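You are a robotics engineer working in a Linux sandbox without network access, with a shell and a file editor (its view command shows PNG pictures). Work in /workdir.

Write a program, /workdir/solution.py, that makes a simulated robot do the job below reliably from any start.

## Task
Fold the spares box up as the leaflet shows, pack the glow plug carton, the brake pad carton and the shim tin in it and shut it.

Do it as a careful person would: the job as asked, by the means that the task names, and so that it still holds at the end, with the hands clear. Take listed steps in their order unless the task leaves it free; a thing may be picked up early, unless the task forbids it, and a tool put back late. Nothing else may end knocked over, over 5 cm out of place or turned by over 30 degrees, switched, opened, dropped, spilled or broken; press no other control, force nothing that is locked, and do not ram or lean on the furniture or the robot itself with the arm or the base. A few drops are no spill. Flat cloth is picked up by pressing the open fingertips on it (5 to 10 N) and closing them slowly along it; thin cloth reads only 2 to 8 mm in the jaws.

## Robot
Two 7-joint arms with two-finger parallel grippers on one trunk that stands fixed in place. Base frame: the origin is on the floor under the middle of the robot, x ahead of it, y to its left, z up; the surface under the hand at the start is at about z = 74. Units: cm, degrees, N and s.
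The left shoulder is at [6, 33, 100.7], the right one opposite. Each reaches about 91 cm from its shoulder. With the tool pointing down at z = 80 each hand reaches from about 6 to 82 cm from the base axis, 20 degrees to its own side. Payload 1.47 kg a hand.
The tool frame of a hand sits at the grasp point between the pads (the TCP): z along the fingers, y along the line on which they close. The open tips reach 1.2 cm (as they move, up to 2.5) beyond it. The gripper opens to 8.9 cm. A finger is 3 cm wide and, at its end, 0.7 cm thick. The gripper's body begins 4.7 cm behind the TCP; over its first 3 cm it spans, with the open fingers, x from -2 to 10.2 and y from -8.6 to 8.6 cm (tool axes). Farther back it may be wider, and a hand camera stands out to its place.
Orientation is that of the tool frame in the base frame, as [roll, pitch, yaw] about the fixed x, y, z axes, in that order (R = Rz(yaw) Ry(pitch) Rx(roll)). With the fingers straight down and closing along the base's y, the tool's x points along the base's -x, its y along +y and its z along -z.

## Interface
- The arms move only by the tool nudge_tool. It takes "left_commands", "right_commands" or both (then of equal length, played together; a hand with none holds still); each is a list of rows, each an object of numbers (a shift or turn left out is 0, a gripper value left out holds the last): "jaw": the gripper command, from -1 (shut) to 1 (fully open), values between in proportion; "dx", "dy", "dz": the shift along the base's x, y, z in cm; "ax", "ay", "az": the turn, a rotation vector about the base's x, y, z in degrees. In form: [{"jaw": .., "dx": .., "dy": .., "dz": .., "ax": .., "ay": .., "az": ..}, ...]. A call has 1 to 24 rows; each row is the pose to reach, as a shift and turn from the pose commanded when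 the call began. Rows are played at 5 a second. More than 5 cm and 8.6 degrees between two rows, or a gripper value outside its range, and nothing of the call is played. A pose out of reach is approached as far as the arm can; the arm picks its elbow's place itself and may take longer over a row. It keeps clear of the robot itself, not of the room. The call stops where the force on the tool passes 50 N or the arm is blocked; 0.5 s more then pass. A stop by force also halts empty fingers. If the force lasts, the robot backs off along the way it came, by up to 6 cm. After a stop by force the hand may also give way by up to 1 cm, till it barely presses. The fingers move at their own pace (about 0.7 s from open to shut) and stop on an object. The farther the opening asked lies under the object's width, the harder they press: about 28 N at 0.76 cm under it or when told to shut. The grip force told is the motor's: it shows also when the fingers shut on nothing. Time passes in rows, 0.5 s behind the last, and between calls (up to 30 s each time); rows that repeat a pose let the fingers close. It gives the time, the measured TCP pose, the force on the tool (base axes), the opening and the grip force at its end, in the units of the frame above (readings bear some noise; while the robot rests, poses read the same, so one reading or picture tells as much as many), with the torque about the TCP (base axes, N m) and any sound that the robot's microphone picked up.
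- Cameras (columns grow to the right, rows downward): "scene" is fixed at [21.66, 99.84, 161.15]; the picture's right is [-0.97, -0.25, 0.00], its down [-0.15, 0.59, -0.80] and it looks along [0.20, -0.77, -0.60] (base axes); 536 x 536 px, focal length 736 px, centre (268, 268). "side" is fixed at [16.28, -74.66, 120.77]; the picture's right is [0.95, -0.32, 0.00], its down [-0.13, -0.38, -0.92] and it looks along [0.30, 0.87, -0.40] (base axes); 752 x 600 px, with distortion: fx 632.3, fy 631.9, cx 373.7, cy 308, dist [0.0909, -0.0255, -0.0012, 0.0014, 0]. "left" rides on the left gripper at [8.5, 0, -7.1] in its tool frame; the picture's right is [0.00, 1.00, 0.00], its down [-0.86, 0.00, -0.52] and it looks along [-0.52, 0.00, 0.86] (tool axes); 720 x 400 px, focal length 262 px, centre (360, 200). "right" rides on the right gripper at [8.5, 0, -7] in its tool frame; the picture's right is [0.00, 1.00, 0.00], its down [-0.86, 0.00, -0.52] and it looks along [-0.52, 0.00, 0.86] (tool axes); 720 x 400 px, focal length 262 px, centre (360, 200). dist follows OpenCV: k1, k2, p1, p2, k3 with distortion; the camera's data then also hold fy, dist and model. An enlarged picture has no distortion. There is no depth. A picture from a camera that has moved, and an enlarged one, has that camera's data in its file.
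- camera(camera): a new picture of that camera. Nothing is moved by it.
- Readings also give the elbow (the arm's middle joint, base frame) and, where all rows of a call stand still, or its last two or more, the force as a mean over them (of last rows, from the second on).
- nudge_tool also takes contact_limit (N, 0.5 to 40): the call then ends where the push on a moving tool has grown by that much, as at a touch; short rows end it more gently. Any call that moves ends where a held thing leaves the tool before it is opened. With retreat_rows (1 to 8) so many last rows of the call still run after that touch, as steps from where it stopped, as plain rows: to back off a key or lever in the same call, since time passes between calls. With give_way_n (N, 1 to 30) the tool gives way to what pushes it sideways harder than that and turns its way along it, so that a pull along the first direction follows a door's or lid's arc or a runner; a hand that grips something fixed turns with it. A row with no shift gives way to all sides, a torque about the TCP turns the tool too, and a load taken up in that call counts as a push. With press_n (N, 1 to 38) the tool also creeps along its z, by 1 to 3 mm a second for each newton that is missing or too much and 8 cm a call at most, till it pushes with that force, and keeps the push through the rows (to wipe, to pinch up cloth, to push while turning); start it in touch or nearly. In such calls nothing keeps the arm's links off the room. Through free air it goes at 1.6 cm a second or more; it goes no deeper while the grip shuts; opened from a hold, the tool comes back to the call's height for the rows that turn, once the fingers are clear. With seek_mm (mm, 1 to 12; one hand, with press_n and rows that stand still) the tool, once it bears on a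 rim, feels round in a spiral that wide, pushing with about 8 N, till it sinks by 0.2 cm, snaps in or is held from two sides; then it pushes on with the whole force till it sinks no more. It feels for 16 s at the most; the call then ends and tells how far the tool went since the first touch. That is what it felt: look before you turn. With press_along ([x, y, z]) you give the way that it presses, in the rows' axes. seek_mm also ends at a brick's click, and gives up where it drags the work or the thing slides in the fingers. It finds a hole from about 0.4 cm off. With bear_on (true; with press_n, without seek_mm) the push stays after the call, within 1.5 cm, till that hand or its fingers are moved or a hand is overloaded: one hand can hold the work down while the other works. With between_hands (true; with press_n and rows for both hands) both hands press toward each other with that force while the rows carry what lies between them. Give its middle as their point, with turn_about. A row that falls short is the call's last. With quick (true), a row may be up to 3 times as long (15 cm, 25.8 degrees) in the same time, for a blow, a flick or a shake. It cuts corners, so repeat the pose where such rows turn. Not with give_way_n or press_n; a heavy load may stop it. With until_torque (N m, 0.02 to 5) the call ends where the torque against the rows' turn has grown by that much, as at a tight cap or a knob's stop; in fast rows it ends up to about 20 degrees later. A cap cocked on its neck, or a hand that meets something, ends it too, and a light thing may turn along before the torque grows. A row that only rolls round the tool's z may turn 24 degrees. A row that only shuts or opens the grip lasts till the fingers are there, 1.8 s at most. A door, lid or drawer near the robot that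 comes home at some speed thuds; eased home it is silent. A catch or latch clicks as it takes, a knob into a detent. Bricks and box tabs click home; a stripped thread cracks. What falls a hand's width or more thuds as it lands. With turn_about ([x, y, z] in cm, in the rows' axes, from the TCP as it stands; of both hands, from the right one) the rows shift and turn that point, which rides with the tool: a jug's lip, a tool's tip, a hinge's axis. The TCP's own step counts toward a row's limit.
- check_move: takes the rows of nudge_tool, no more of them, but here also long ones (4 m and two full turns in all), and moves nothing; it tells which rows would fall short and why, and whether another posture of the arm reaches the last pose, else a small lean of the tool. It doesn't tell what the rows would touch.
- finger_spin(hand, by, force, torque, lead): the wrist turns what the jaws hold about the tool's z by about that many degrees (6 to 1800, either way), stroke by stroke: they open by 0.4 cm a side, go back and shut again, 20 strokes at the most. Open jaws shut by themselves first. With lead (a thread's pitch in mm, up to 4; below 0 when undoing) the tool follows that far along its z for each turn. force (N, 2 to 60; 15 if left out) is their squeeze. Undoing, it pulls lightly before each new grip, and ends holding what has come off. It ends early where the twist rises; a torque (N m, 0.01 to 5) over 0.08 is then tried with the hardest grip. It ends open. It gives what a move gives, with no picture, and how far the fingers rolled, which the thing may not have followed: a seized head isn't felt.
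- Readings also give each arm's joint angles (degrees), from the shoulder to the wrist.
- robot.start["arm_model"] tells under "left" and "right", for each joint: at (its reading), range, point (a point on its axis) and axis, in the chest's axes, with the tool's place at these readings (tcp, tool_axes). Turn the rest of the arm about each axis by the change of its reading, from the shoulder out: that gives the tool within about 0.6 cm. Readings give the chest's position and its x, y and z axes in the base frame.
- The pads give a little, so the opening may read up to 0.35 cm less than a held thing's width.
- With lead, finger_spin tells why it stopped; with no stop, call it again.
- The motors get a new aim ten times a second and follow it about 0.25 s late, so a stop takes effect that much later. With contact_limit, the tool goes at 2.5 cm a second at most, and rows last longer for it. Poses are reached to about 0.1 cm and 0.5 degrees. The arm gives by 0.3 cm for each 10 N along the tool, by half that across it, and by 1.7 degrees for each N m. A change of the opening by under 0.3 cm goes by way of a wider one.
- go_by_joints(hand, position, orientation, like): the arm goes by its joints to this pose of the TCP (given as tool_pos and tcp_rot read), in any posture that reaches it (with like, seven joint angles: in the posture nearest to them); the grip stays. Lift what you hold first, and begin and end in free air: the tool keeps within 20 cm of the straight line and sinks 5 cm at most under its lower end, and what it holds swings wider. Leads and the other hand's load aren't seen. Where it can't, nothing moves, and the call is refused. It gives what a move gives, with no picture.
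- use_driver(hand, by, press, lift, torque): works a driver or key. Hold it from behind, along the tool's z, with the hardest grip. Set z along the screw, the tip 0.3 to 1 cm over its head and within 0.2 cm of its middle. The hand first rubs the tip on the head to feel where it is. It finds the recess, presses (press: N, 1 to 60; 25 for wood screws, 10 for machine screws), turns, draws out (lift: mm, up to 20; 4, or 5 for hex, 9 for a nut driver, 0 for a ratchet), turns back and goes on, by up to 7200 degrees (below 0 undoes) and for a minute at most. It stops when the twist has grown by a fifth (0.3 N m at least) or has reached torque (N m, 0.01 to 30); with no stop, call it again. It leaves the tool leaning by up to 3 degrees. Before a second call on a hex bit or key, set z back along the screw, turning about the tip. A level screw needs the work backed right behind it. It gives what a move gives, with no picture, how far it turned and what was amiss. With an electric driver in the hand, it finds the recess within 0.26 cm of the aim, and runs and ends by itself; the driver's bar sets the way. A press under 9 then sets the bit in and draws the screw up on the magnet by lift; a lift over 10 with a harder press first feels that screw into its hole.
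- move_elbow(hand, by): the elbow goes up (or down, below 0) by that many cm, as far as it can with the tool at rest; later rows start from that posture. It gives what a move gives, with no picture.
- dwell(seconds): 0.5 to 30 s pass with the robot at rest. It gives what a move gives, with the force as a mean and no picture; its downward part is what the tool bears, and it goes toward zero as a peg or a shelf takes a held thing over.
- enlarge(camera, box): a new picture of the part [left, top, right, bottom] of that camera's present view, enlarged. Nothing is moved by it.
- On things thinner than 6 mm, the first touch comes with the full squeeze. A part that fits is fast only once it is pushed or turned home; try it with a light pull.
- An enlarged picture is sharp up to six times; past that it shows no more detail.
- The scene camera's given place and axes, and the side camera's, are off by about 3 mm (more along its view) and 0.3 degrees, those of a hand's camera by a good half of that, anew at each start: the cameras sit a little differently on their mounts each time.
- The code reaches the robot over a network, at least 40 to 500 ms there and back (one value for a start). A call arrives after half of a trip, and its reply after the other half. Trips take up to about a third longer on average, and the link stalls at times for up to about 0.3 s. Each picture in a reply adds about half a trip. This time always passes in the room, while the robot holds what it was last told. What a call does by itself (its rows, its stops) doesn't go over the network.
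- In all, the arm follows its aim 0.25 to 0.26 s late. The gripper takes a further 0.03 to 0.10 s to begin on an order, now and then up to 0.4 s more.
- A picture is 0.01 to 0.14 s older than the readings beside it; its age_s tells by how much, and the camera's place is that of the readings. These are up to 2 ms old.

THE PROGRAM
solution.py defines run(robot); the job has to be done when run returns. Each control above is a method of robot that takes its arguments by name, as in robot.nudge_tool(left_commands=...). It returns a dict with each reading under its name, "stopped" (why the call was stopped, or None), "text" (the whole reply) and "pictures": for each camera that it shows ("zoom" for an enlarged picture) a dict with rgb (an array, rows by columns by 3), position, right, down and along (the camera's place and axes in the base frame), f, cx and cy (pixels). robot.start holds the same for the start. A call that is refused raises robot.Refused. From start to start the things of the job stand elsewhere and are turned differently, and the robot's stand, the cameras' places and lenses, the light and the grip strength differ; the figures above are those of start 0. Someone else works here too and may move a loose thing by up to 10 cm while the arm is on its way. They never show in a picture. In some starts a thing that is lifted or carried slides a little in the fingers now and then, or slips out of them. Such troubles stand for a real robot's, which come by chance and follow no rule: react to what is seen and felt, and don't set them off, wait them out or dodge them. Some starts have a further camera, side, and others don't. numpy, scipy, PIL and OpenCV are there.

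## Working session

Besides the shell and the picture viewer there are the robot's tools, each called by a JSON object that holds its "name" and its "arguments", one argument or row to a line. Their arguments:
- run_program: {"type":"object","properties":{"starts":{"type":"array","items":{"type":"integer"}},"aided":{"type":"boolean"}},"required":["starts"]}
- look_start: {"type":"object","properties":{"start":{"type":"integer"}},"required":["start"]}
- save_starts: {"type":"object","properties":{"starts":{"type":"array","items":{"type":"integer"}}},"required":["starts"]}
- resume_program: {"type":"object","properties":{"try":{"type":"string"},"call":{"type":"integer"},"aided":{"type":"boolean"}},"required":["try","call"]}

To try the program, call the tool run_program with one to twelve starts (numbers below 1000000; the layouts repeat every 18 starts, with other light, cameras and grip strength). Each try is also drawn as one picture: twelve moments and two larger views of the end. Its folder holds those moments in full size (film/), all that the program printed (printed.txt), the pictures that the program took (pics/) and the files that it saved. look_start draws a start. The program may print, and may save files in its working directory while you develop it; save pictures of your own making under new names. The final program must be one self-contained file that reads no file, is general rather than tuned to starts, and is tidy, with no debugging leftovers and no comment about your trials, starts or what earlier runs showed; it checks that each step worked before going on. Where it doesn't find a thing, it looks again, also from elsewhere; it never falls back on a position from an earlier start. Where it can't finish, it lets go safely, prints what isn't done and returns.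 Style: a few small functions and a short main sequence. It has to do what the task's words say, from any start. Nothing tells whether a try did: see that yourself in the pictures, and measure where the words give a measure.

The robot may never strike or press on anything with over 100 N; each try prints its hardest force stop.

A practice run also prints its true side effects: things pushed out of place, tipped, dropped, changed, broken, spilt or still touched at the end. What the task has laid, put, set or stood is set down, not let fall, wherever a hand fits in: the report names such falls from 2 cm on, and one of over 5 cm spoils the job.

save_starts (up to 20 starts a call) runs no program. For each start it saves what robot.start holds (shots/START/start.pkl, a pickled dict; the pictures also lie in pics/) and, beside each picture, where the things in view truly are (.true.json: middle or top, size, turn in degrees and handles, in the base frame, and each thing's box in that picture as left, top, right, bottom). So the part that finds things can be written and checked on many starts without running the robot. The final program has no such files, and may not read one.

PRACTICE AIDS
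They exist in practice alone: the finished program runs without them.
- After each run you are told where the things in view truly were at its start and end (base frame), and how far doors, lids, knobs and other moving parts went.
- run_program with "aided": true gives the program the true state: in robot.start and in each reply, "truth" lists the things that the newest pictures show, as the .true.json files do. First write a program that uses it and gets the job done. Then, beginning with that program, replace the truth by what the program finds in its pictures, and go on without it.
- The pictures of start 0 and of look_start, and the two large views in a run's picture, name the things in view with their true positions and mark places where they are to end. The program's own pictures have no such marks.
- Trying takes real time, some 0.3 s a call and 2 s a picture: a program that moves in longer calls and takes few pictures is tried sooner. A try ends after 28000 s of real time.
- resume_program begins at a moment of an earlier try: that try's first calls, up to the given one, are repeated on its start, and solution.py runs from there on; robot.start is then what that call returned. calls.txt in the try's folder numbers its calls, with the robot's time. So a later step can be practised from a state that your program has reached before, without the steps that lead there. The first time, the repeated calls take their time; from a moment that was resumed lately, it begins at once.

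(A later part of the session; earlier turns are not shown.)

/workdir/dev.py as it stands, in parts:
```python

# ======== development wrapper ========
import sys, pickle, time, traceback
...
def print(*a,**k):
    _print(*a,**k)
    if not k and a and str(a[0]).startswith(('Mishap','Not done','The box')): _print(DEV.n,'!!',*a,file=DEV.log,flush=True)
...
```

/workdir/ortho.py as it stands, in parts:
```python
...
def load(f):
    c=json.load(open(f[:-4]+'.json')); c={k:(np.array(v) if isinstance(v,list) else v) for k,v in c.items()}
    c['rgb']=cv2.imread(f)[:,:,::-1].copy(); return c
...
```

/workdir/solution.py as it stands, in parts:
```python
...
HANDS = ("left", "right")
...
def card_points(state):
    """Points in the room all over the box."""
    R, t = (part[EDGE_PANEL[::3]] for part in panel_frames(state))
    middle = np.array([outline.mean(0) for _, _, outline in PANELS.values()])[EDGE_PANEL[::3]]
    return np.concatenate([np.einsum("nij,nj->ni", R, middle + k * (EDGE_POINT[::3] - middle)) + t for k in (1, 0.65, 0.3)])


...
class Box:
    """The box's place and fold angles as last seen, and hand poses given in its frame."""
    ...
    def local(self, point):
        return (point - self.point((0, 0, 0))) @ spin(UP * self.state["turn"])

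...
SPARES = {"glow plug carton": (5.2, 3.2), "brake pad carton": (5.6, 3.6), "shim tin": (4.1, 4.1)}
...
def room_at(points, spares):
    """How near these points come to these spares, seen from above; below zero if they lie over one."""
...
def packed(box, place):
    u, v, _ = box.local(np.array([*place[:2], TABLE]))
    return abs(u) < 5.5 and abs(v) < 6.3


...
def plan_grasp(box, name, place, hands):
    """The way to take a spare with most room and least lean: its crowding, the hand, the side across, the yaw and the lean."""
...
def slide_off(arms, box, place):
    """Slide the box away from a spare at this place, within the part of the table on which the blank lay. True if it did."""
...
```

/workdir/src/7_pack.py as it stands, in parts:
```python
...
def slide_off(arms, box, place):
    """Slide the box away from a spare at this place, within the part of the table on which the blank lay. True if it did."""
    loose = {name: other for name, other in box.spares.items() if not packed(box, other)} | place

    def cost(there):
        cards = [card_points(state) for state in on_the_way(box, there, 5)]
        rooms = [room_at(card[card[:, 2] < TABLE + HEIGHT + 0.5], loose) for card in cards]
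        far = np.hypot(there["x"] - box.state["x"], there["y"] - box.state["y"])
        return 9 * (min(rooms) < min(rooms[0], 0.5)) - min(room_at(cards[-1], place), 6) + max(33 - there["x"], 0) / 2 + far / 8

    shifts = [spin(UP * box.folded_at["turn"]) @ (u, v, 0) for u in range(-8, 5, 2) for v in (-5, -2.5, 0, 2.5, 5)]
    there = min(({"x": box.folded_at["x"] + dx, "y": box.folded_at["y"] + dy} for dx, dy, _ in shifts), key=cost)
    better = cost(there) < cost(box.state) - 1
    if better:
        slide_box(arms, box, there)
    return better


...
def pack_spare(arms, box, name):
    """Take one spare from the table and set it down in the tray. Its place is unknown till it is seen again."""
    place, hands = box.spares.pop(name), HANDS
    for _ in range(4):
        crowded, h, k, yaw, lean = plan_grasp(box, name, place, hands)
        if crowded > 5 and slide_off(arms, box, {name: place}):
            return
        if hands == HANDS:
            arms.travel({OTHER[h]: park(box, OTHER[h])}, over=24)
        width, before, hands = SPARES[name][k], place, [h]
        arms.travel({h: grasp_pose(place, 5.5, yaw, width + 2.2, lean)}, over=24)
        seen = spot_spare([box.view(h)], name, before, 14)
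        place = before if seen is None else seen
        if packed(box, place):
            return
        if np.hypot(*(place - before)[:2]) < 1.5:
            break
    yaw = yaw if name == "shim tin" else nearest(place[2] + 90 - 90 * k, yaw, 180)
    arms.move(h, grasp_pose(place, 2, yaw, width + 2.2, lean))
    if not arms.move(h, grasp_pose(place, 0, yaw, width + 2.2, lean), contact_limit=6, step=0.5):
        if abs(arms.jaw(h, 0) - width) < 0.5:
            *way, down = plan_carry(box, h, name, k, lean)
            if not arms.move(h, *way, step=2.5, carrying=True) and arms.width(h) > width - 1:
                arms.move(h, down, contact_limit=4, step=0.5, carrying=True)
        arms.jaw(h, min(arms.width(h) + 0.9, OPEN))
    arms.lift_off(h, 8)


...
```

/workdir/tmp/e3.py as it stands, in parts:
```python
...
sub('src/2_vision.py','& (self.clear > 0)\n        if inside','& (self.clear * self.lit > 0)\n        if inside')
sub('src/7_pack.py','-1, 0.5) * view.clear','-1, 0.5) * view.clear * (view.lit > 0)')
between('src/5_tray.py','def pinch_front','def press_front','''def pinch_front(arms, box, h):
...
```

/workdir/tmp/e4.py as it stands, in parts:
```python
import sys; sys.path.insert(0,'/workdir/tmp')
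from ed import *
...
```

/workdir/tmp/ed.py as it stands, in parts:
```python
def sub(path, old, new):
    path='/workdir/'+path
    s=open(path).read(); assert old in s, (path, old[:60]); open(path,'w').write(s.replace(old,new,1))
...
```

```bash
cd /workdir && cat > tmp/evalplan.py <<'E'
import sys,glob,pickle,time,numpy as np
sys.path.insert(0,'/workdir'); exec(open('/workdir/solution.py').read().split('# ======== dev')[0])
def slide_box(arms,box,there): print('    slide by',np.round(box.local(np.array([there['x'],there['y'],74]))[:2],1))
for f in sorted(glob.glob(sys.argv[1])):
    d=pickle.load(open(f,'rb')); box=Box(None); box.state=d['state']; box.spares=dict(d['spares']); box.folded_at=dict(box.state)
    todo=[n for n in SPARES if n in box.spares and not packed(box,box.spares[n])]
    if not todo: continue
    n=todo[0]; p=box.spares.pop(n); t=time.time(); r=plan_grasp(box,n,p,HANDS)
    ro=room_at(card_points(box.state),{n:p})
    if r[0]>0.2 or ro<2.5:
        print(f[5:].replace('_pack_spare.pkl',''),n[:4],np.round(box.local(np.array([*p[:2],74]))[:2],1),[round(float(x),1) if not isinstance(x,str) else x for x in r],f'room {ro:.1f}')
        if r[0]>0.5 or ro<1: slide_off(None,box,{n:p})
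E
python3 tmp/evalplan.py 'runs/06[034]*/mark[12]*_pack_spare.pkl'
```

```text
060_start0/mark164 glow [-10.1  22.2] [0.6, 'left', 0.0, 82.7, 0.0] room 12.3
060_start14/mark189 glow [19.1 13. ] [0.0, 'left', 0.0, 181.7, -24.0] room 1.9
063_start1009/mark204 glow [  4.5 -13.1] [0.0, 'right', 0.0, -75.1, 0.0] room 2.5
064_start1040/mark178 glow [18.7 12.8] [0.0, 'left', 0.0, 185.6, -24.0] room 1.5
064_start1042/mark192 brak [13.6 10.8] [2.8, 'left', 0.0, 68.6, 24.0] room -1.7
    slide by [-8. -5.]
064_start1042/mark198 brak [13.5 10.8] [0.6, 'left', 0.0, 65.7, 24.0] room -1.7
    slide by [-8. -5.]
064_start1042/mark204 brak [13.7 10.7] [3.1, 'left', 0.0, 68.4, 24.0] room -1.7
    slide by [-8. -5.]
064_start1042/mark210 brak [13.5 10.9] [1.1, 'left', 0.0, 68.6, 24.0] room -1.7
    slide by [-8. -5.]
064_start1042/mark216 brak [13.4 10.8] [1.2, 'left', 0.0, 68.2, 24.0] room -1.7
    slide by [-8. -5.]
064_start1042/mark222 brak [13.5 10.9] [2.9, 'left', 0.0, 70.3, 24.0] room -1.8
    slide by [-8. -5.]
064_start1042/mark228 brak [13.5 10.9] [2.2, 'left', 0.0, 69.5, 24.0] room -1.7
    slide by [-8. -5.]
064_start1042/mark234 brak [13.5 10.9] [1.5, 'left', 0.0, 68.8, 24.0] room -1.7
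    slide by [-8. -5.]
064_start1042/mark247 brak [13.6 10.8] [1.7, 'left', 0.0, 66.7, 24.0] room -1.7
    slide by [-8. -5.]
064_start1042/mark258 brak [14.1 10.6] [4.7, 'left', 0.0, 71.0, 16.0] room -1.8
    slide by [-8. -5.]
064_start1042/mark264 brak [14.4 10.6] [4.1, 'left', 0.0, 71.4, 16.0] room -1.8
    slide by [-8. -5.]
064_start1042/mark270 brak [14.3 10.6] [3.9, 'left', 0.0, 72.3, 16.0] room -1.8
    slide by [-8. -5.]
064_start1042/mark276 brak [14.4 10.6] [3.3, 'left', 0.0, 72.4, 16.0] room -1.7
    slide by [-8. -5.]
064_start1042/mark282 brak [14.4 10.3] [1.1, 'left', 0.0, 58.7, 24.0] room -1.8
    slide by [-8. -5.]
064_start1042/mark288 brak [14.3 10. ] [7.9, 'left', 0.0, 53.0, 24.0] room -1.8
    slide by [-8. -5.]
064_start1042/mark294 brak [14.4 10.8] [2.8, 'left', 0.0, 73.7, 16.0] room -1.7
    slide by [-8. -5.]
```

```bash
cd /workdir && python3 - <<'E'
import sys; sys.path.insert(0,'/workdir/tmp')
from ed import sub
sub('src/7_pack.py','''        if crowded > 5 and slide_off(arms, box, {name: place}):
''','''        if (crowded > 1 or room_at(card_points(box.state), {name: place}) < 1) and slide_off(arms, box, {name: place}):
''')
sub('src/7_pack.py','''    loose = {name: other for name, other in box.spares.items() if not packed(box, other)} | place
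''','''    loose = {**{name: other for name, other in box.spares.items() if not packed(box, other)}, **place}
''')
E
./build.sh dev; python3 -c "print([ (s,s%18) for s in range(1044,1080)])"
```

```text
[(1044, 0), (1045, 1), (1046, 2), (1047, 3), (1048, 4), (1049, 5), (1050, 6), (1051, 7), (1052, 8), (1053, 9), (1054, 10), (1055, 11), (1056, 12), (1057, 13), (1058, 14), (1059, 15), (1060, 16), (1061, 17), (1062, 0), (1063, 1), (1064, 2), (1065, 3), (1066, 4), (1067, 5), (1068, 6), (1069, 7), (1070, 8), (1071, 9), (1072, 10), (1073, 11), (1074, 12), (1075, 13), (1076, 14), (1077, 15), (1078, 16), (1079, 17)]
```

{"name": "run_program", "arguments": {
  "starts": [1042,1044,1045,1046,1048,1050,1054,1055,1056,1058,1060,1061],
  "aided": true
}}

```text
start 1042: the program ran to its end; ended at 608 s after 275 calls; force stops 0; side effects: none; picture: runs/065_start1042/film.png
truly, at the start (base frame, cm): spares box middle [48.9, -8.7, 74.1], turned -89.0 degrees; glow plug carton middle [35.3, 8.7, 74.9], turned 99.0 degrees; spares box inside top [49.1, -8.6, 74.3], turned -89.0 degrees; brake pad carton middle [64.9, 8.0, 74.9], turned 165.0 degrees; shim tin middle [47.4, -27.4, 74.9], turned 141.0 degrees; spares box left side middle [48.8, 1.2, 74.1], turned to 0.0 degrees (shut 90.0, open 0.0); spares box left front ear middle [39.3, 1.0, 74.1], turned to -0.0 degrees (shut 90.0, open 0.0); spares box left back ear middle [58.0, 1.3, 74.1], turned to 0.0 degrees (shut 90.0, open 0.0); spares box right front ear middle [39.5, -18.6, 74.1], turned to -0.0 degrees (shut 90.0, open 0.0); spares box right side middle [49.1, -18.5, 74.1], turned to 0.0 degrees (shut 90.0, open 0.0); spares box front wall middle [39.6, -8.8, 74.1], turned to -0.0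 degrees (shut 90.0, open 0.0); spares box wall top middle [37.1, -8.8, 74.1], turned to -0.0 degrees (shut 90.0, open 0.0); spares box inner wall middle [34.7, -8.9, 74.1], turned to 0.0 degrees (shut 90.0, open 0.0); spares box right back ear middle [58.3, -18.3, 74.1], turned to 0.0 degrees (shut 90.0, open 0.0); spares box back wall middle [58.2, -8.5, 74.1], turned to -0.0 degrees (shut 90.0, open 0.0); spares box left lid wing middle [67.2, 0.4, 74.1], turned to 0.0 degrees (shut 90.0, open 0.0)
truly, at the end (base frame, cm): spares box middle [37.8, -6.0, 74.1], turned -90.0 degrees; glow plug carton middle [36.0, -9.8, 75.2], turned 0.0 degrees; spares box inside top [38.0, -6.0, 74.3], turned -90.0 degrees; brake pad carton middle [36.2, -1.8, 75.2], turned 0.0 degrees; shim tin middle [41.3, -5.7, 75.2], turned 156.0 degrees; spares box right lid wing middle [38.1, -13.3, 76.8], turned to 87.3 degrees (shut 90.0, open 0.0); spares box right side middle [37.8, -13.7, 76.3], turned to 89.1 degrees (shut 90.0, open 0.0); spares box right front ear middle [31.0, -11.0, 76.3], turned to 89.5 degrees (shut 90.0, open 0.0); spares box right back ear middle [44.7, -11.2, 76.3], turned to 89.6 degrees (shut 90.0, open 0.0); sealed bearing middle [61.5, -52.0, 74.4], turned -90.0 degrees; spares box lid middle [38.3, -6.0, 78.4], turned to 90.4 degrees (shut 90.0, open 0.0); spares box wall top middle [31.0, -6.0, 78.5], turned to 89.1 degrees (shut 90.0, open 0.0); sealed bearing middle [61.5, -58.0, 74.4], turned -90.0 degrees; spares box lid flap middle [31.6, -6.0, 76.7], turned to 88.4 degrees (shut 90.0, open 0.0); spares box inner wall middle [31.3, -6.0, 76.3], turned to 91.2 degrees (shut 90.0, open 0.0); spares box front wall middle [30.6, -6.0, 76.3], turned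 to 89.4 degrees (shut 90.0, open 0.0)
truly, parts that move: spares box left side turns from 90 (shut) to 0 (open) degrees: 0 at the start, 0 to 143.8 on the way, 89.1 at the end; spares box left front ear turns from 90 (shut) to 0 (open) degrees: -0 at the start, -21.9 to 163.4 on the way, 89.5 at the end; spares box left back ear turns from 90 (shut) to 0 (open) degrees: 0 at the start, -21.9 to 161.5 on the way, 89.5 at the end; spares box right front ear turns from 90 (shut) to 0 (open) degrees: -0 at the start, -27.9 to 161.4 on the way, 89.5 at the end; spares box right side turns from 90 (shut) to 0 (open) degrees: 0 at the start, 0 to 146.1 on the way, 89.1 at the end; spares box front wall turns from 90 (shut) to 0 (open) degrees: -0 at the start, -0.2 to 90.7 on the way, 89.4 at the end; spares box wall top turns from 90 (shut) to 0 (open) degrees: -0 at the start, -0 to 89.1 on the way, 89.1 at the end; spares box inner wall turns from 90 (shut) to 0 (open) degrees: 0 at the start, 0 to 109.4 on the way, 91.2 at the end
The box is packed and shut.
END real 832s LS=89 LF=90 LB=90 RS=89 RF=90 RB=90 WT=89 IW=91 FW=89 BW=91 LID=90 RW=86 LW=86 FL=89

start 1044: the program ran to its end; ended at 595 s after 286 calls; force stops 0; side effects: none; picture: runs/065_start1044/film.png
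truly, at the start (base frame, cm): spares box middle [42.0, -3.0, 74.1], turned -86.0 degrees; glow plug carton middle [30.9, 18.3, 74.9], turned -6.0 degrees; spares box inside top [42.2, -3.0, 74.3], turned -86.0 degrees; brake pad carton middle [39.6, 17.0, 74.9], turned -138.0 degrees; shim tin middle [38.9, -19.8, 74.9], turned -121.0 degrees; spares box left back ear middle [50.6, 7.4, 74.1], turned to 0.0 degrees (shut 90.0, open 0.0); spares box right side middle [42.7, -12.8, 74.1], turned to 0.0 degrees (shut 90.0, open 0.0); spares box left side middle [41.4, 6.8, 74.1], turned to 0.0 degrees (shut 90.0, open 0.0); spares box right front ear middle [33.2, -13.4, 74.1], turned to -0.0 degrees (shut 90.0, open 0.0); spares box left lid wing middle [59.8, 7.1, 74.1], turned to 0.0 degrees (shut 90.0, open 0.0); spares box right back ear middle [52.0, -12.1, 74.1], turned to 0.0 degrees (shut 90.0, open 0.0); spares box left front ear middle [31.9, 6.1, 74.1], turned to -0.0 degrees (shut 90.0, open 0.0); spares box back wall middle [51.3, -2.4, 74.1], turned to -0.0 degrees (shut 90.0, open 0.0); spares box front wall middle [32.7, -3.7, 74.1], turned to -0.0 degrees (shut 90.0, open 0.0); spares box wall top middle [30.3, -3.8, 74.1], turned to -0.0 degrees (shut 90.0, open 0.0); spares box lid middle [60.1, -1.8, 74.1], turned to 0.0 degrees (shut 90.0, open 0.0)
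truly, at the end (base frame, cm): spares box middle [38.3, -3.1, 74.1], turned -91.0 degrees; glow plug carton middle [36.4, -7.1, 75.2], turned -2.0 degrees; spares box inside top [38.5, -3.1, 74.3], turned -91.0 degrees; brake pad carton middle [36.9, 1.1, 75.2], turned 178.0 degrees; shim tin middle [41.5, -2.5, 75.2], turned -107.0 degrees; sealed bearing middle [56.5, -42.0, 74.4], turned -90.0 degrees; sealed bearing middle [56.5, -48.0, 74.4], turned -90.0 degrees; spares box right side middle [38.1, -10.8, 76.3], turned to 89.1 degrees (shut 90.0, open 0.0); spares box right lid wing middle [38.3, -10.4, 76.8], turned to 87.3 degrees (shut 90.0, open 0.0); sealed bearing middle [62.5, -42.0, 74.4], turned -90.0 degrees; sealed bearing middle [62.5, -48.0, 74.4], turned -90.0 degrees; spares box right front ear middle [31.3, -7.9, 76.3], turned to 89.5 degrees (shut 90.0, open 0.0); spares box right back ear middle [44.9, -8.5, 76.3], turned to 90.6 degrees (shut 90.0, open 0.0); input shaft middle [71.0, -40.5, 78.3], turned -90.0 degrees; spares box lid middle [38.8, -3.1, 78.4], turned to 90.4 degrees (shut 90.0, open 0.0); spares box left side middle [38.5, 4.6, 76.3], turned to 89.1 degrees (shut 90.0, open 0.0)
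truly, parts that move: spares box left back ear turns from 90 (shut) to 0 (open) degrees: 0 at the start, -27.9 to 163.3 on the way, 89.5 at the end; spares box right side turns from 90 (shut) to 0 (open) degrees: 0 at the start, 0 to 146.3 on the way, 89.1 at the end; spares box left side turns from 90 (shut) to 0 (open) degrees: 0 at the start, 0 to 146.4 on the way, 89.1 at the end; spares box right front ear turns from 90 (shut) to 0 (open) degrees: -0 at the start, -27.9 to 162.8 on the way, 89.5 at the end; spares box left lid wing turns from 90 (shut) to 0 (open) degrees: 0 at the start, -0.6 to 87.3 on the way, 87.3 at the end; spares box right back ear turns from 90 (shut) to 0 (open) degrees: 0 at the start, -27.9 to 163.6 on the way, 90.6 at the end; spares box left front ear turns from 90 (shut) to 0 (open) degrees: -0 at the start, -27.9 to 160.9 on the way, 89.5 at the end; spares box back wall turns from 90 (shut) to 0 (open) degrees: -0 at the start, -0.9 to 90.6 on the way, 89.8 at the end
The box is packed and shut.
END real 828s LS=89 LF=89 LB=90 RS=88 RF=90 RB=91 WT=89 IW=91 FW=90 BW=91 LID=90 LW=86 RW=86 FL=89

start 1045: the program ran to its end; ended at 647 s after 296 calls; force stops 0; side effects: none; picture: runs/065_start1045/film.png
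truly, at the start (base frame, cm): spares box middle [35.6, 21.8, 74.1], turned -121.0 degrees; glow plug carton middle [38.7, -4.2, 74.9], turned -165.0 degrees; spares box inside top [35.7, 21.7, 74.3], turned -121.0 degrees; brake pad carton middle [53.1, 30.3, 74.9], turned -140.0 degrees; shim tin middle [38.2, -12.8, 74.9], turned 45.0 degrees; spares box right lid wing middle [46.7, 4.7, 74.1], turned to 0.0 degrees (shut 90.0, open 0.0); spares box left side middle [40.7, 30.2, 74.1], turned to 0.0 degrees (shut 90.0, open 0.0); spares box right back ear middle [38.3, 8.7, 74.1], turned to 0.0 degrees (shut 90.0, open 0.0); spares box left back ear middle [48.6, 25.4, 74.1], turned to 0.0 degrees (shut 90.0, open 0.0); spares box left front ear middle [32.5, 35.2, 74.1], turned to -0.0 degrees (shut 90.0, open 0.0); spares box lid flap middle [58.1, 8.0, 74.1], turned to 0.0 degrees (shut 90.0, open 0.0); spares box lid middle [51.0, 12.4, 74.1], turned to 0.0 degrees (shut 90.0, open 0.0); spares box back wall middle [43.5, 17.0, 74.1], turned to -0.0 degrees (shut 90.0, open 0.0); spares box left lid wing middle [55.9, 19.8, 74.1], turned to 0.0 degrees (shut 90.0, open 0.0); spares box right side middle [30.4, 13.5, 74.1], turned to 0.0 degrees (shut 90.0, open 0.0); spares box front wall middle [27.6, 26.7, 74.1], turned to -0.0 degrees (shut 90.0, open 0.0)
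truly, at the end (base frame, cm): spares box middle [38.8, 7.6, 74.1], turned -89.0 degrees; glow plug carton middle [37.2, 3.5, 75.2], turned -180.0 degrees; spares box inside top [39.0, 7.6, 74.3], turned -89.0 degrees; brake pad carton middle [36.9, 11.3, 75.2], turned -179.0 degrees; shim tin middle [42.1, 7.9, 75.2], turned 61.0 degrees; sealed bearing middle [51.5, -38.0, 74.4], turned -90.0 degrees; sealed bearing middle [51.5, -32.0, 74.4], turned -90.0 degrees; sealed bearing middle [57.5, -38.0, 74.4], turned -90.0 degrees; spares box left lid wing middle [39.0, 14.9, 76.8], turned to 87.4 degrees (shut 90.0, open 0.0); spares box left side middle [38.7, 15.2, 76.3], turned to 89.6 degrees (shut 90.0, open 0.0); sealed bearing middle [57.5, -32.0, 74.4], turned -90.0 degrees; spares box left front ear middle [31.9, 12.4, 76.3], turned to 89.5 degrees (shut 90.0, open 0.0); spares box left back ear middle [45.5, 12.9, 76.3], turned to 91.2 degrees (shut 90.0, open 0.0); spares box wall top middle [32.0, 7.4, 78.4], turned to 91.9 degrees (shut 90.0, open 0.0); spares box lid middle [39.4, 7.6, 78.4], turned to 92.1 degrees (shut 90.0, open 0.0); geared output shaft middle [66.0, -37.5, 77.3], turned -90.0 degrees
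truly, parts that move: spares box right lid wing turns from 90 (shut) to 0 (open) degrees: 0 at the start, 0 to 87.4 on the way, 87.4 at the end; spares box left side turns from 90 (shut) to 0 (open) degrees: 0 at the start, 0 to 150.9 on the way, 89.6 at the end; spares box right back ear turns from 90 (shut) to 0 (open) degrees: 0 at the start, -24.7 to 161.4 on the way, 90 at the end; spares box left back ear turns from 90 (shut) to 0 (open) degrees: 0 at the start, -46.3 to 162.1 on the way, 91.2 at the end; spares box left front ear turns from 90 (shut) to 0 (open) degrees: -0 at the start, -46.4 to 162.4 on the way, 89.5 at the end; spares box lid flap turns from 90 (shut) to 0 (open) degrees: 0 at the start, 0 to 99.2 on the way, 86.1 at the end; spares box lid turns from 90 (shut) to 0 (open) degrees: 0 at the start, -0.2 to 92.1 on the way, 92.1 at the end; spares box back wall turns from 90 (shut) to 0 (open) degrees: -0 at the start, -0.7 to 90.6 on the way, 88.3 at the end
The box is packed and shut.
END real 901s RS=89 RF=90 RB=90 LS=89 LF=90 LB=92 WT=92 IW=89 FW=90 BW=88 LID=92 RW=87 LW=88 FL=86

start 1046: the program ran to its end; ended at 660 s after 279 calls; force stops 0; side effects: none; picture: runs/065_start1046/film.png
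truly, at the start (base frame, cm): spares box middle [43.9, -8.0, 74.1], turned -110.0 degrees; glow plug carton middle [38.7, 12.2, 74.9], turned -17.0 degrees; spares box inside top [44.1, -8.0, 74.3], turned -110.0 degrees; brake pad carton middle [49.2, 12.3, 74.9], turned 144.0 degrees; shim tin middle [43.5, -26.2, 74.9], turned 8.0 degrees; spares box left front ear middle [38.2, 4.5, 74.1], turned to -0.0 degrees (shut 90.0, open 0.0); spares box left side middle [47.2, 1.3, 74.1], turned to 0.0 degrees (shut 90.0, open 0.0); spares box right side middle [40.6, -17.2, 74.1], turned to 0.0 degrees (shut 90.0, open 0.0); spares box right back ear middle [49.4, -20.3, 74.1], turned to 0.0 degrees (shut 90.0, open 0.0); spares box right front ear middle [31.7, -14.0, 74.1], turned to -0.0 degrees (shut 90.0, open 0.0); spares box left back ear middle [55.9, -1.8, 74.1], turned to 0.0 degrees (shut 90.0, open 0.0); spares box back wall middle [52.7, -11.1, 74.1], turned to -0.0 degrees (shut 90.0, open 0.0); spares box front wall middle [35.1, -4.9, 74.1], turned to -0.0 degrees (shut 90.0, open 0.0); spares box wall top middle [32.8, -4.0, 74.1], turned to -0.0 degrees (shut 90.0, open 0.0); spares box right lid wing middle [58.3, -22.4, 74.1], turned to 0.0 degrees (shut 90.0, open 0.0); spares box inner wall middle [30.5, -3.2, 74.1], turned to 0.0 degrees (shut 90.0, open 0.0)
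truly, at the end (base frame, cm): spares box middle [37.5, -6.1, 74.1], turned -94.0 degrees; glow plug carton middle [35.3, -10.2, 75.2], turned -5.0 degrees; spares box inside top [37.7, -6.1, 74.3], turned -94.0 degrees; brake pad carton middle [36.3, -2.2, 75.2], turned 176.0 degrees; shim tin middle [40.7, -6.0, 75.2], turned 18.0 degrees; sealed bearing middle [56.5, -47.0, 74.4], turned -90.0 degrees; spares box right lid wing middle [37.2, -13.4, 76.8], turned to 87.3 degrees (shut 90.0, open 0.0); spares box right side middle [36.9, -13.8, 76.3], turned to 89.1 degrees (shut 90.0, open 0.0); sealed bearing middle [56.5, -53.0, 74.4], turned -90.0 degrees; spares box right back ear middle [43.9, -11.8, 76.3], turned to 91.2 degrees (shut 90.0, open 0.0); spares box right front ear middle [30.3, -10.6, 76.3], turned to 89.5 degrees (shut 90.0, open 0.0); sealed bearing middle [62.5, -47.0, 74.4], turned -90.0 degrees; sealed bearing middle [62.5, -53.0, 74.4], turned -90.0 degrees; spares box lid middle [38.0, -6.2, 78.4], turned to 90.4 degrees (shut 90.0, open 0.0); spares box wall top middle [30.7, -5.6, 78.5], turned to 89.4 degrees (shut 90.0, open 0.0); spares box lid flap middle [31.4, -5.7, 76.7], turned to 89.4 degrees (shut 90.0, open 0.0)
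truly, parts that move: spares box left front ear turns from 90 (shut) to 0 (open) degrees: -0 at the start, -27.9 to 159.5 on the way, 89.5 at the end; spares box left side turns from 90 (shut) to 0 (open) degrees: 0 at the start, 0 to 146.4 on the way, 89.1 at the end; spares box right side turns from 90 (shut) to 0 (open) degrees: 0 at the start, 0 to 144.6 on the way, 89.1 at the end; spares box right back ear turns from 90 (shut) to 0 (open) degrees: 0 at the start, -24.2 to 164.8 on the way, 91.2 at the end; spares box right front ear turns from 90 (shut) to 0 (open) degrees: -0 at the start, -24.3 to 164.6 on the way, 89.5 at the end; spares box left back ear turns from 90 (shut) to 0 (open) degrees: 0 at the start, -27.9 to 161.7 on the way, 89.8 at the end; spares box back wall turns from 90 (shut) to 0 (open) degrees: -0 at the start, -0.9 to 90.6 on the way, 89.8 at the end; spares box front wall turns from 90 (shut) to 0 (open) degrees: -0 at the start, -0.1 to 90.7 on the way, 89.3 at the end
The box is packed and shut.
END real 899s LS=89 LF=90 LB=90 RS=89 RF=90 RB=92 WT=90 IW=90 FW=90 BW=89 LID=90 RW=87 LW=87 FL=90

start 1048: the program ran to its end; ended at 553 s after 269 calls; force stops 0; side effects: none; picture: runs/065_start1048/film.png
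truly, at the start (base frame, cm): spares box middle [49.6, 3.0, 74.1], turned -72.0 degrees; glow plug carton middle [32.8, 17.9, 74.9], turned 17.0 degrees; spares box inside top [49.7, 3.1, 74.3], turned -72.0 degrees; brake pad carton middle [44.6, 21.1, 74.9], turned 66.0 degrees; shim tin middle [38.3, -28.7, 74.9], turned -175.0 degrees; input shaft middle [71.0, -40.5, 78.3], turned -90.0 degrees; sealed bearing middle [56.5, -42.0, 74.4], turned -90.0 degrees; sealed bearing middle [62.5, -42.0, 74.4], turned -90.0 degrees; spares box right side middle [52.5, -6.3, 74.1], turned to 0.0 degrees (shut 90.0, open 0.0); sealed bearing middle [56.5, -48.0, 74.4], turned -90.0 degrees; sealed bearing middle [62.5, -48.0, 74.4], turned -90.0 degrees; spares box right front ear middle [43.5, -9.2, 74.1], turned to -0.0 degrees (shut 90.0, open 0.0); spares box right back ear middle [61.4, -3.5, 74.1], turned to 0.0 degrees (shut 90.0, open 0.0); geared output shaft middle [71.0, -47.5, 77.3], turned -90.0 degrees; spares box left side middle [46.6, 12.4, 74.1], turned to 0.0 degrees (shut 90.0, open 0.0); spares box left back ear middle [55.4, 15.2, 74.1], turned to 0.0 degrees (shut 90.0, open 0.0)
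truly, at the end (base frame, cm): spares box middle [38.2, 2.2, 74.1], turned -85.0 degrees; glow plug carton middle [36.5, -1.9, 75.2], turned 5.0 degrees; spares box inside top [38.4, 2.3, 74.3], turned -85.0 degrees; brake pad carton middle [36.1, 6.0, 75.2], turned 4.0 degrees; shim tin middle [41.2, 3.0, 75.2], turned -156.0 degrees; sealed bearing middle [56.5, -42.0, 74.4], turned -90.0 degrees; sealed bearing middle [56.5, -48.0, 74.4], turned -90.0 degrees; sealed bearing middle [62.5, -42.0, 74.4], turned -90.0 degrees; spares box left side middle [37.6, 9.9, 76.3], turned to 89.2 degrees (shut 90.0, open 0.0); spares box left lid wing middle [37.9, 9.5, 76.8], turned to 87.3 degrees (shut 90.0, open 0.0); sealed bearing middle [62.5, -48.0, 74.4], turned -90.0 degrees; spares box left back ear middle [44.6, 8.0, 76.3], turned to 89.6 degrees (shut 90.0, open 0.0); spares box left front ear middle [31.0, 6.6, 76.3], turned to 89.5 degrees (shut 90.0, open 0.0); spares box right side middle [38.9, -5.4, 76.3], turned to 89.2 degrees (shut 90.0, open 0.0); spares box right lid wing middle [39.1, -5.0, 76.8], turned to 87.3 degrees (shut 90.0, open 0.0); input shaft middle [71.0, -40.5, 78.3], turned -90.0 degrees
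truly, parts that move: spares box right side turns from 90 (shut) to 0 (open) degrees: 0 at the start, 0 to 145.1 on the way, 89.2 at the end; spares box right front ear turns from 90 (shut) to 0 (open) degrees: -0 at the start, -25.6 to 162.6 on the way, 89.5 at the end; spares box right back ear turns from 90 (shut) to 0 (open) degrees: 0 at the start, -25.5 to 164.2 on the way, 90.3 at the end; spares box left side turns from 90 (shut) to 0 (open) degrees: 0 at the start, 0 to 145 on the way, 89.2 at the end; spares box left back ear turns from 90 (shut) to 0 (open) degrees: 0 at the start, -25.2 to 162.2 on the way, 89.6 at the end; spares box left lid wing turns from 90 (shut) to 0 (open) degrees: 0 at the start, 0 to 87.3 on the way, 87.3 at the end; spares box back wall turns from 90 (shut) to 0 (open) degrees: -0 at the start, -0.8 to 90.6 on the way, 89.7 at the end; spares box lid turns from 90 (shut) to 0 (open) degrees: 0 at the start, -0.2 to 90.6 on the way, 90.6 at the end
The box is packed and shut.
END real 748s LS=88 LF=90 LB=90 RS=88 RF=90 RB=91 WT=89 IW=90 FW=90 BW=91 LID=90 LW=87 RW=86 FL=90

start 1050: the program ran to its end; ended at 720 s after 284 calls; force stops 0; side effects: none; picture: runs/065_start1050/film.png
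truly, at the start (base frame, cm): spares box middle [40.1, 2.1, 74.1], turned -113.0 degrees; glow plug carton middle [46.2, 20.2, 74.9], turned 123.0 degrees; spares box inside top [40.2, 2.1, 74.3], turned -113.0 degrees; brake pad carton middle [39.7, 20.4, 74.9], turned -98.0 degrees; shim tin middle [36.1, -19.6, 74.9], turned 100.0 degrees; spares box right side middle [36.2, -6.9, 74.1], turned to 0.0 degrees (shut 90.0, open 0.0); spares box right back ear middle [44.7, -10.5, 74.1], turned to 0.0 degrees (shut 90.0, open 0.0); spares box right front ear middle [27.4, -3.0, 74.1], turned to -0.0 degrees (shut 90.0, open 0.0); spares box back wall middle [48.6, -1.6, 74.1], turned to -0.0 degrees (shut 90.0, open 0.0); spares box left front ear middle [35.3, 14.9, 74.1], turned to -0.0 degrees (shut 90.0, open 0.0); spares box right lid wing middle [53.4, -13.3, 74.1], turned to 0.0 degrees (shut 90.0, open 0.0); spares box front wall middle [31.5, 5.9, 74.1], turned to -0.0 degrees (shut 90.0, open 0.0); spares box wall top middle [29.2, 6.9, 74.1], turned to -0.0 degrees (shut 90.0, open 0.0); spares box left side middle [44.0, 11.2, 74.1], turned to 0.0 degrees (shut 90.0, open 0.0); spares box lid middle [56.7, -5.1, 74.1], turned to 0.0 degrees (shut 90.0, open 0.0); spares box inner wall middle [27.0, 7.8, 74.1], turned to 0.0 degrees (shut 90.0, open 0.0)
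truly, at the end (base frame, cm): spares box middle [36.3, 2.7, 74.1], turned -94.0 degrees; glow plug carton middle [34.5, -1.4, 75.2], turned 176.0 degrees; spares box inside top [36.5, 2.7, 74.3], turned -94.0 degrees; brake pad carton middle [35.2, 7.0, 75.2], turned 177.0 degrees; shim tin middle [39.4, 2.6, 75.2], turned 113.0 degrees; sealed bearing middle [51.5, -42.0, 74.4], turned -90.0 degrees; sealed bearing middle [51.5, -48.0, 74.4], turned -90.0 degrees; sealed bearing middle [57.5, -42.0, 74.4], turned -90.0 degrees; sealed bearing middle [57.5, -48.0, 74.4], turned -90.0 degrees; spares box left side middle [36.8, 10.4, 76.3], turned to 89.1 degrees (shut 90.0, open 0.0); spares box left lid wing middle [37.1, 10.0, 76.8], turned to 87.3 degrees (shut 90.0, open 0.0); input shaft middle [66.0, -40.5, 78.3], turned -90.0 degrees; geared output shaft middle [66.0, -47.5, 77.3], turned -90.0 degrees; spares box left front ear middle [29.8, 8.1, 76.3], turned to 89.5 degrees (shut 90.0, open 0.0); spares box left back ear middle [43.5, 7.5, 76.3], turned to 89.9 degrees (shut 90.0, open 0.0); spares box right side middle [35.9, -4.9, 76.3], turned to 89.1 degrees (shut 90.0, open 0.0)
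truly, parts that move: spares box right side turns from 90 (shut) to 0 (open) degrees: 0 at the start, 0 to 144.2 on the way, 89.1 at the end; spares box right back ear turns from 90 (shut) to 0 (open) degrees: 0 at the start, -23.1 to 163.6 on the way, 90.8 at the end; spares box right front ear turns from 90 (shut) to 0 (open) degrees: -0 at the start, -23.1 to 164.3 on the way, 89.5 at the end; spares box back wall turns from 90 (shut) to 0 (open) degrees: -0 at the start, -0.9 to 90.6 on the way, 89.2 at the end; spares box left front ear turns from 90 (shut) to 0 (open) degrees: -0 at the start, -26.2 to 162.3 on the way, 89.5 at the end; spares box right lid wing turns from 90 (shut) to 0 (open) degrees: 0 at the start, -1.1 to 92.8 on the way, 87.3 at the end; spares box front wall turns from 90 (shut) to 0 (open) degrees: -0 at the start, -0.2 to 90.7 on the way, 89.3 at the end; spares box wall top turns from 90 (shut) to 0 (open) degrees: -0 at the start, -0 to 89.5 on the way, 89.3 at the end
The box is packed and shut.
END real 919s RS=88 RF=90 RB=91 LS=88 LF=90 LB=91 WT=89 IW=90 FW=91 BW=91 LID=90 RW=86 LW=86 FL=89

start 1054: the program ran to its end; ended at 611 s after 283 calls; force stops 0; side effects: none; picture: runs/065_start1054/film.png
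truly, at the start (base frame, cm): spares box middle [56.0, -3.8, 74.1], turned -55.0 degrees; glow plug carton middle [38.5, 7.5, 74.9], turned 39.0 degrees; spares box inside top [56.2, -3.7, 74.3], turned -55.0 degrees; brake pad carton middle [57.1, 17.7, 74.9], turned 5.0 degrees; shim tin middle [63.3, -23.8, 74.9], turned -104.0 degrees; spares box right front ear middle [53.9, -17.4, 74.1], turned to -0.0 degrees (shut 90.0, open 0.0); spares box right side middle [61.7, -11.8, 74.1], turned to 0.0 degrees (shut 90.0, open 0.0); spares box wall top middle [46.4, -10.7, 74.1], turned to -0.0 degrees (shut 90.0, open 0.0); spares box inner wall middle [44.4, -12.1, 74.1], turned to 0.0 degrees (shut 90.0, open 0.0); spares box front wall middle [48.4, -9.3, 74.1], turned to -0.0 degrees (shut 90.0, open 0.0); spares box right back ear middle [69.3, -6.4, 74.1], turned to 0.0 degrees (shut 90.0, open 0.0); spares box left side middle [50.3, 4.2, 74.1], turned to 0.0 degrees (shut 90.0, open 0.0); spares box left back ear middle [57.9, 9.5, 74.1], turned to 0.0 degrees (shut 90.0, open 0.0); spares box left front ear middle [42.6, -1.4, 74.1], turned to -0.0 degrees (shut 90.0, open 0.0); spares box back wall middle [63.6, 1.6, 74.1], turned to -0.0 degrees (shut 90.0, open 0.0); spares box left lid wing middle [65.9, 14.0, 74.1], turned to 0.0 degrees (shut 90.0, open 0.0)
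truly, at the end (base frame, cm): spares box middle [37.6, -4.7, 74.1], turned -86.0 degrees; glow plug carton middle [36.2, -8.8, 75.2], turned 4.0 degrees; spares box inside top [37.8, -4.7, 74.3], turned -86.0 degrees; brake pad carton middle [35.7, -0.9, 75.2], turned 5.0 degrees; shim tin middle [40.9, -4.2, 75.2], turned -85.0 degrees; spares box right side middle [38.2, -12.4, 76.3], turned to 89.2 degrees (shut 90.0, open 0.0); spares box right lid wing middle [38.4, -11.9, 76.7], turned to 87.3 degrees (shut 90.0, open 0.0); spares box right front ear middle [31.2, -10.1, 76.3], turned to 89.5 degrees (shut 90.0, open 0.0); spares box right back ear middle [44.8, -9.4, 76.3], turned to 89.5 degrees (shut 90.0, open 0.0); spares box wall top middle [30.8, -5.2, 78.5], turned to 90.1 degrees (shut 90.0, open 0.0); spares box lid middle [38.1, -4.7, 78.4], turned to 91.0 degrees (shut 90.0, open 0.0); spares box lid flap middle [31.5, -5.1, 76.6], turned to 88.1 degrees (shut 90.0, open 0.0); spares box inner wall middle [31.1, -5.2, 76.3], turned to 89.9 degrees (shut 90.0, open 0.0); spares box front wall middle [30.5, -5.2, 76.3], turned to 89.3 degrees (shut 90.0, open 0.0); spares box left side middle [37.1, 3.0, 76.3], turned to 89.2 degrees (shut 90.0, open 0.0)
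truly, parts that move: spares box right front ear turns from 90 (shut) to 0 (open) degrees: -0 at the start, -23 to 163.9 on the way, 89.5 at the end; spares box right side turns from 90 (shut) to 0 (open) degrees: 0 at the start, 0 to 144.2 on the way, 89.2 at the end; spares box wall top turns from 90 (shut) to 0 (open) degrees: -0 at the start, -0 to 90.1 on the way, 90.1 at the end; spares box inner wall turns from 90 (shut) to 0 (open) degrees: 0 at the start, 0 to 109.3 on the way, 89.9 at the end; spares box front wall turns from 90 (shut) to 0 (open) degrees: -0 at the start, -0.2 to 90.7 on the way, 89.3 at the end; spares box right back ear turns from 90 (shut) to 0 (open) degrees: 0 at the start, -22.9 to 162.3 on the way, 89.5 at the end; spares box left side turns from 90 (shut) to 0 (open) degrees: 0 at the start, 0 to 145.3 on the way, 89.2 at the end; spares box left back ear turns from 90 (shut) to 0 (open) degrees: 0 at the start, -26 to 162 on the way, 89.5 at the end
The box is packed and shut.
END real 808s LS=88 LF=90 LB=89 RS=89 RF=90 RB=89 WT=90 IW=90 FW=91 BW=91 LID=90 LW=86 RW=86 FL=89

start 1055: the program ran to its end; ended at 622 s after 302 calls; force stops 0; side effects: none; picture: runs/065_start1055/film.png
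truly, at the start (base frame, cm): spares box middle [35.7, 14.0, 74.1], turned -96.0 degrees; glow plug carton middle [31.9, 30.1, 74.9], turned 97.0 degrees; spares box inside top [35.8, 14.0, 74.3], turned -96.0 degrees; brake pad carton middle [56.6, 28.6, 74.9], turned 116.0 degrees; shim tin middle [41.3, -12.0, 74.9], turned -27.0 degrees; spares box right back ear middle [43.9, 3.3, 74.1], turned to 0.0 degrees (shut 90.0, open 0.0); spares box right lid wing middle [53.0, 3.3, 74.1], turned to 0.0 degrees (shut 90.0, open 0.0); spares box right side middle [34.6, 4.2, 74.1], turned to 0.0 degrees (shut 90.0, open 0.0); spares box back wall middle [45.0, 13.0, 74.1], turned to -0.0 degrees (shut 90.0, open 0.0); spares box lid middle [53.7, 12.1, 74.1], turned to -0.0 degrees (shut 90.0, open 0.0); spares box lid flap middle [62.0, 11.2, 74.1], turned to 0.0 degrees (shut 90.0, open 0.0); spares box right front ear middle [25.2, 5.2, 74.1], turned to -0.0 degrees (shut 90.0, open 0.0); spares box left lid wing middle [54.9, 20.8, 74.1], turned to 0.0 degrees (shut 90.0, open 0.0); spares box left back ear middle [45.9, 22.7, 74.1], turned to 0.0 degrees (shut 90.0, open 0.0); spares box front wall middle [26.4, 15.0, 74.1], turned to -0.0 degrees (shut 90.0, open 0.0); spares box left side middle [36.7, 23.7, 74.1], turned to 0.0 degrees (shut 90.0, open 0.0)
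truly, at the end (base frame, cm): spares box middle [35.6, 8.2, 74.1], turned -90.0 degrees; glow plug carton middle [33.8, 3.9, 75.2], turned 1.0 degrees; spares box inside top [35.8, 8.2, 74.3], turned -90.0 degrees; brake pad carton middle [33.9, 12.2, 75.2], turned -180.0 degrees; shim tin middle [38.6, 8.7, 75.2], turned -13.0 degrees; sealed bearing middle [56.5, -38.0, 74.4], turned -90.0 degrees; spares box left lid wing middle [35.8, 15.5, 76.8], turned to 87.3 degrees (shut 90.0, open 0.0); spares box left side middle [35.6, 15.9, 76.3], turned to 89.1 degrees (shut 90.0, open 0.0); sealed bearing middle [56.5, -32.0, 74.4], turned -90.0 degrees; spares box left back ear middle [42.4, 13.5, 76.3], turned to 89.5 degrees (shut 90.0, open 0.0); spares box left front ear middle [28.8, 13.2, 76.3], turned to 89.5 degrees (shut 90.0, open 0.0); sealed bearing middle [62.5, -38.0, 74.4], turned -90.0 degrees; spares box lid middle [36.1, 8.2, 78.4], turned to 90.3 degrees (shut 90.0, open 0.0); sealed bearing middle [62.5, -32.0, 74.4], turned -90.0 degrees; spares box wall top middle [28.8, 8.2, 78.5], turned to 89.1 degrees (shut 90.0, open 0.0); spares box lid flap middle [29.5, 8.2, 76.7], turned to 88.6 degrees (shut 90.0, open 0.0)
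truly, parts that move: spares box right back ear turns from 90 (shut) to 0 (open) degrees: 0 at the start, -20.4 to 162.2 on the way, 90 at the end; spares box right lid wing turns from 90 (shut) to 0 (open) degrees: 0 at the start, 0 to 101.5 on the way, 87.3 at the end; spares box right side turns from 90 (shut) to 0 (open) degrees: 0 at the start, 0 to 143.2 on the way, 89.1 at the end; spares box back wall turns from 90 (shut) to 0 (open) degrees: -0 at the start, -0.9 to 90.6 on the way, 89.9 at the end; spares box lid turns from 90 (shut) to 0 (open) degrees: -0 at the start, -0.2 to 90.3 on the way, 90.3 at the end; spares box lid flap turns from 90 (shut) to 0 (open) degrees: 0 at the start, 0 to 103.4 on the way, 88.6 at the end; spares box right front ear turns from 90 (shut) to 0 (open) degrees: -0 at the start, -20.5 to 162 on the way, 89.5 at the end; spares box left lid wing turns from 90 (shut) to 0 (open) degrees: 0 at the start, -0.4 to 90.9 on the way, 87.3 at the end
Mishap: a place is out of reach
The box is packed and shut.
END real 825s RS=89 RF=90 RB=90 LS=88 LF=90 LB=89 FW=90 WT=89 IW=91 BW=90 LID=89 RW=86 LW=86 FL=89

start 1056: the program ran to its end; ended at 607 s after 270 calls; force stops 0; side effects: none; picture: runs/065_start1056/film.png
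truly, at the start (base frame, cm): spares box middle [37.6, 3.3, 74.1], turned -121.0 degrees; glow plug carton middle [28.0, 22.4, 74.9], turned 103.0 degrees; spares box inside top [37.7, 3.3, 74.3], turned -121.0 degrees; brake pad carton middle [45.5, 21.5, 74.9], turned 108.0 degrees; shim tin middle [35.3, -18.1, 74.9], turned 146.0 degrees; spares box lid middle [53.1, -6.0, 74.1], turned to 0.0 degrees (shut 90.0, open 0.0); spares box lid flap middle [60.3, -10.3, 74.1], turned to 0.0 degrees (shut 90.0, open 0.0); spares box right lid wing middle [48.8, -13.7, 74.1], turned to 0.0 degrees (shut 90.0, open 0.0); spares box left lid wing middle [57.9, 1.5, 74.1], turned to 0.0 degrees (shut 90.0, open 0.0); spares box back wall middle [45.6, -1.4, 74.1], turned to -0.0 degrees (shut 90.0, open 0.0); spares box right back ear middle [40.5, -9.8, 74.1], turned to 0.0 degrees (shut 90.0, open 0.0); spares box left back ear middle [50.6, 7.0, 74.1], turned to 0.0 degrees (shut 90.0, open 0.0); box leaflet middle [83.6, -5.0, 87.3], turned -86.0 degrees; spares box right side middle [32.5, -5.1, 74.1], turned to 0.0 degrees (shut 90.0, open 0.0); spares box left side middle [42.6, 11.8, 74.1], turned to 0.0 degrees (shut 90.0, open 0.0); input shaft middle [66.0, -35.5, 78.3], turned -90.0 degrees
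truly, at the end (base frame, cm): spares box middle [36.3, 4.0, 74.1], turned -95.0 degrees; glow plug carton middle [34.2, 0.4, 75.2], turned -5.0 degrees; spares box inside top [36.4, 4.0, 74.3], turned -95.0 degrees; brake pad carton middle [35.0, 8.2, 75.2], turned -5.0 degrees; shim tin middle [39.4, 4.2, 75.2], turned 156.0 degrees; sealed bearing middle [51.5, -43.0, 74.4], turned -90.0 degrees; sealed bearing middle [51.5, -37.0, 74.4], turned -90.0 degrees; sealed bearing middle [57.5, -43.0, 74.4], turned -90.0 degrees; sealed bearing middle [57.5, -37.0, 74.4], turned -90.0 degrees; spares box left side middle [36.9, 11.7, 76.3], turned to 89.1 degrees (shut 90.0, open 0.0); spares box left lid wing middle [37.2, 11.2, 76.8], turned to 87.3 degrees (shut 90.0, open 0.0); input shaft middle [66.0, -35.5, 78.3], turned -90.0 degrees; geared output shaft middle [66.0, -42.5, 77.3], turned -90.0 degrees; spares box left front ear middle [29.9, 9.6, 76.3], turned to 89.5 degrees (shut 90.0, open 0.0); spares box left back ear middle [43.5, 8.7, 76.3], turned to 90.7 degrees (shut 90.0, open 0.0); spares box wall top middle [29.4, 4.6, 78.5], turned to 89.7 degrees (shut 90.0, open 0.0)
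truly, parts that move: spares box lid turns from 90 (shut) to 0 (open) degrees: 0 at the start, -0.2 to 90.9 on the way, 90.9 at the end; spares box lid flap turns from 90 (shut) to 0 (open) degrees: 0 at the start, 0 to 102.2 on the way, 88.2 at the end; spares box right lid wing turns from 90 (shut) to 0 (open) degrees: 0 at the start, -0.6 to 94.8 on the way, 87.3 at the end; spares box left lid wing turns from 90 (shut) to 0 (open) degrees: 0 at the start, 0 to 99.2 on the way, 87.3 at the end; spares box back wall turns from 90 (shut) to 0 (open) degrees: -0 at the start, -0.8 to 90.6 on the way, 89.3 at the end; spares box right back ear turns from 90 (shut) to 0 (open) degrees: 0 at the start, -27.9 to 162.9 on the way, 89.5 at the end; spares box left back ear turns from 90 (shut) to 0 (open) degrees: 0 at the start, -22.5 to 162.7 on the way, 90.7 at the end; spares box right side turns from 90 (shut) to 0 (open) degrees: 0 at the start, 0 to 146.2 on the way, 89.1 at the end
The box is packed and shut.
END real 803s RS=89 RF=90 RB=90 LS=88 LF=90 LB=91 WT=89 IW=90 FW=90 BW=91 LID=90 LW=86 RW=86 FL=90

start 1058: the program ran to its end; ended at 563 s after 268 calls; force stops 0; side effects: none; picture: runs/065_start1058/film.png
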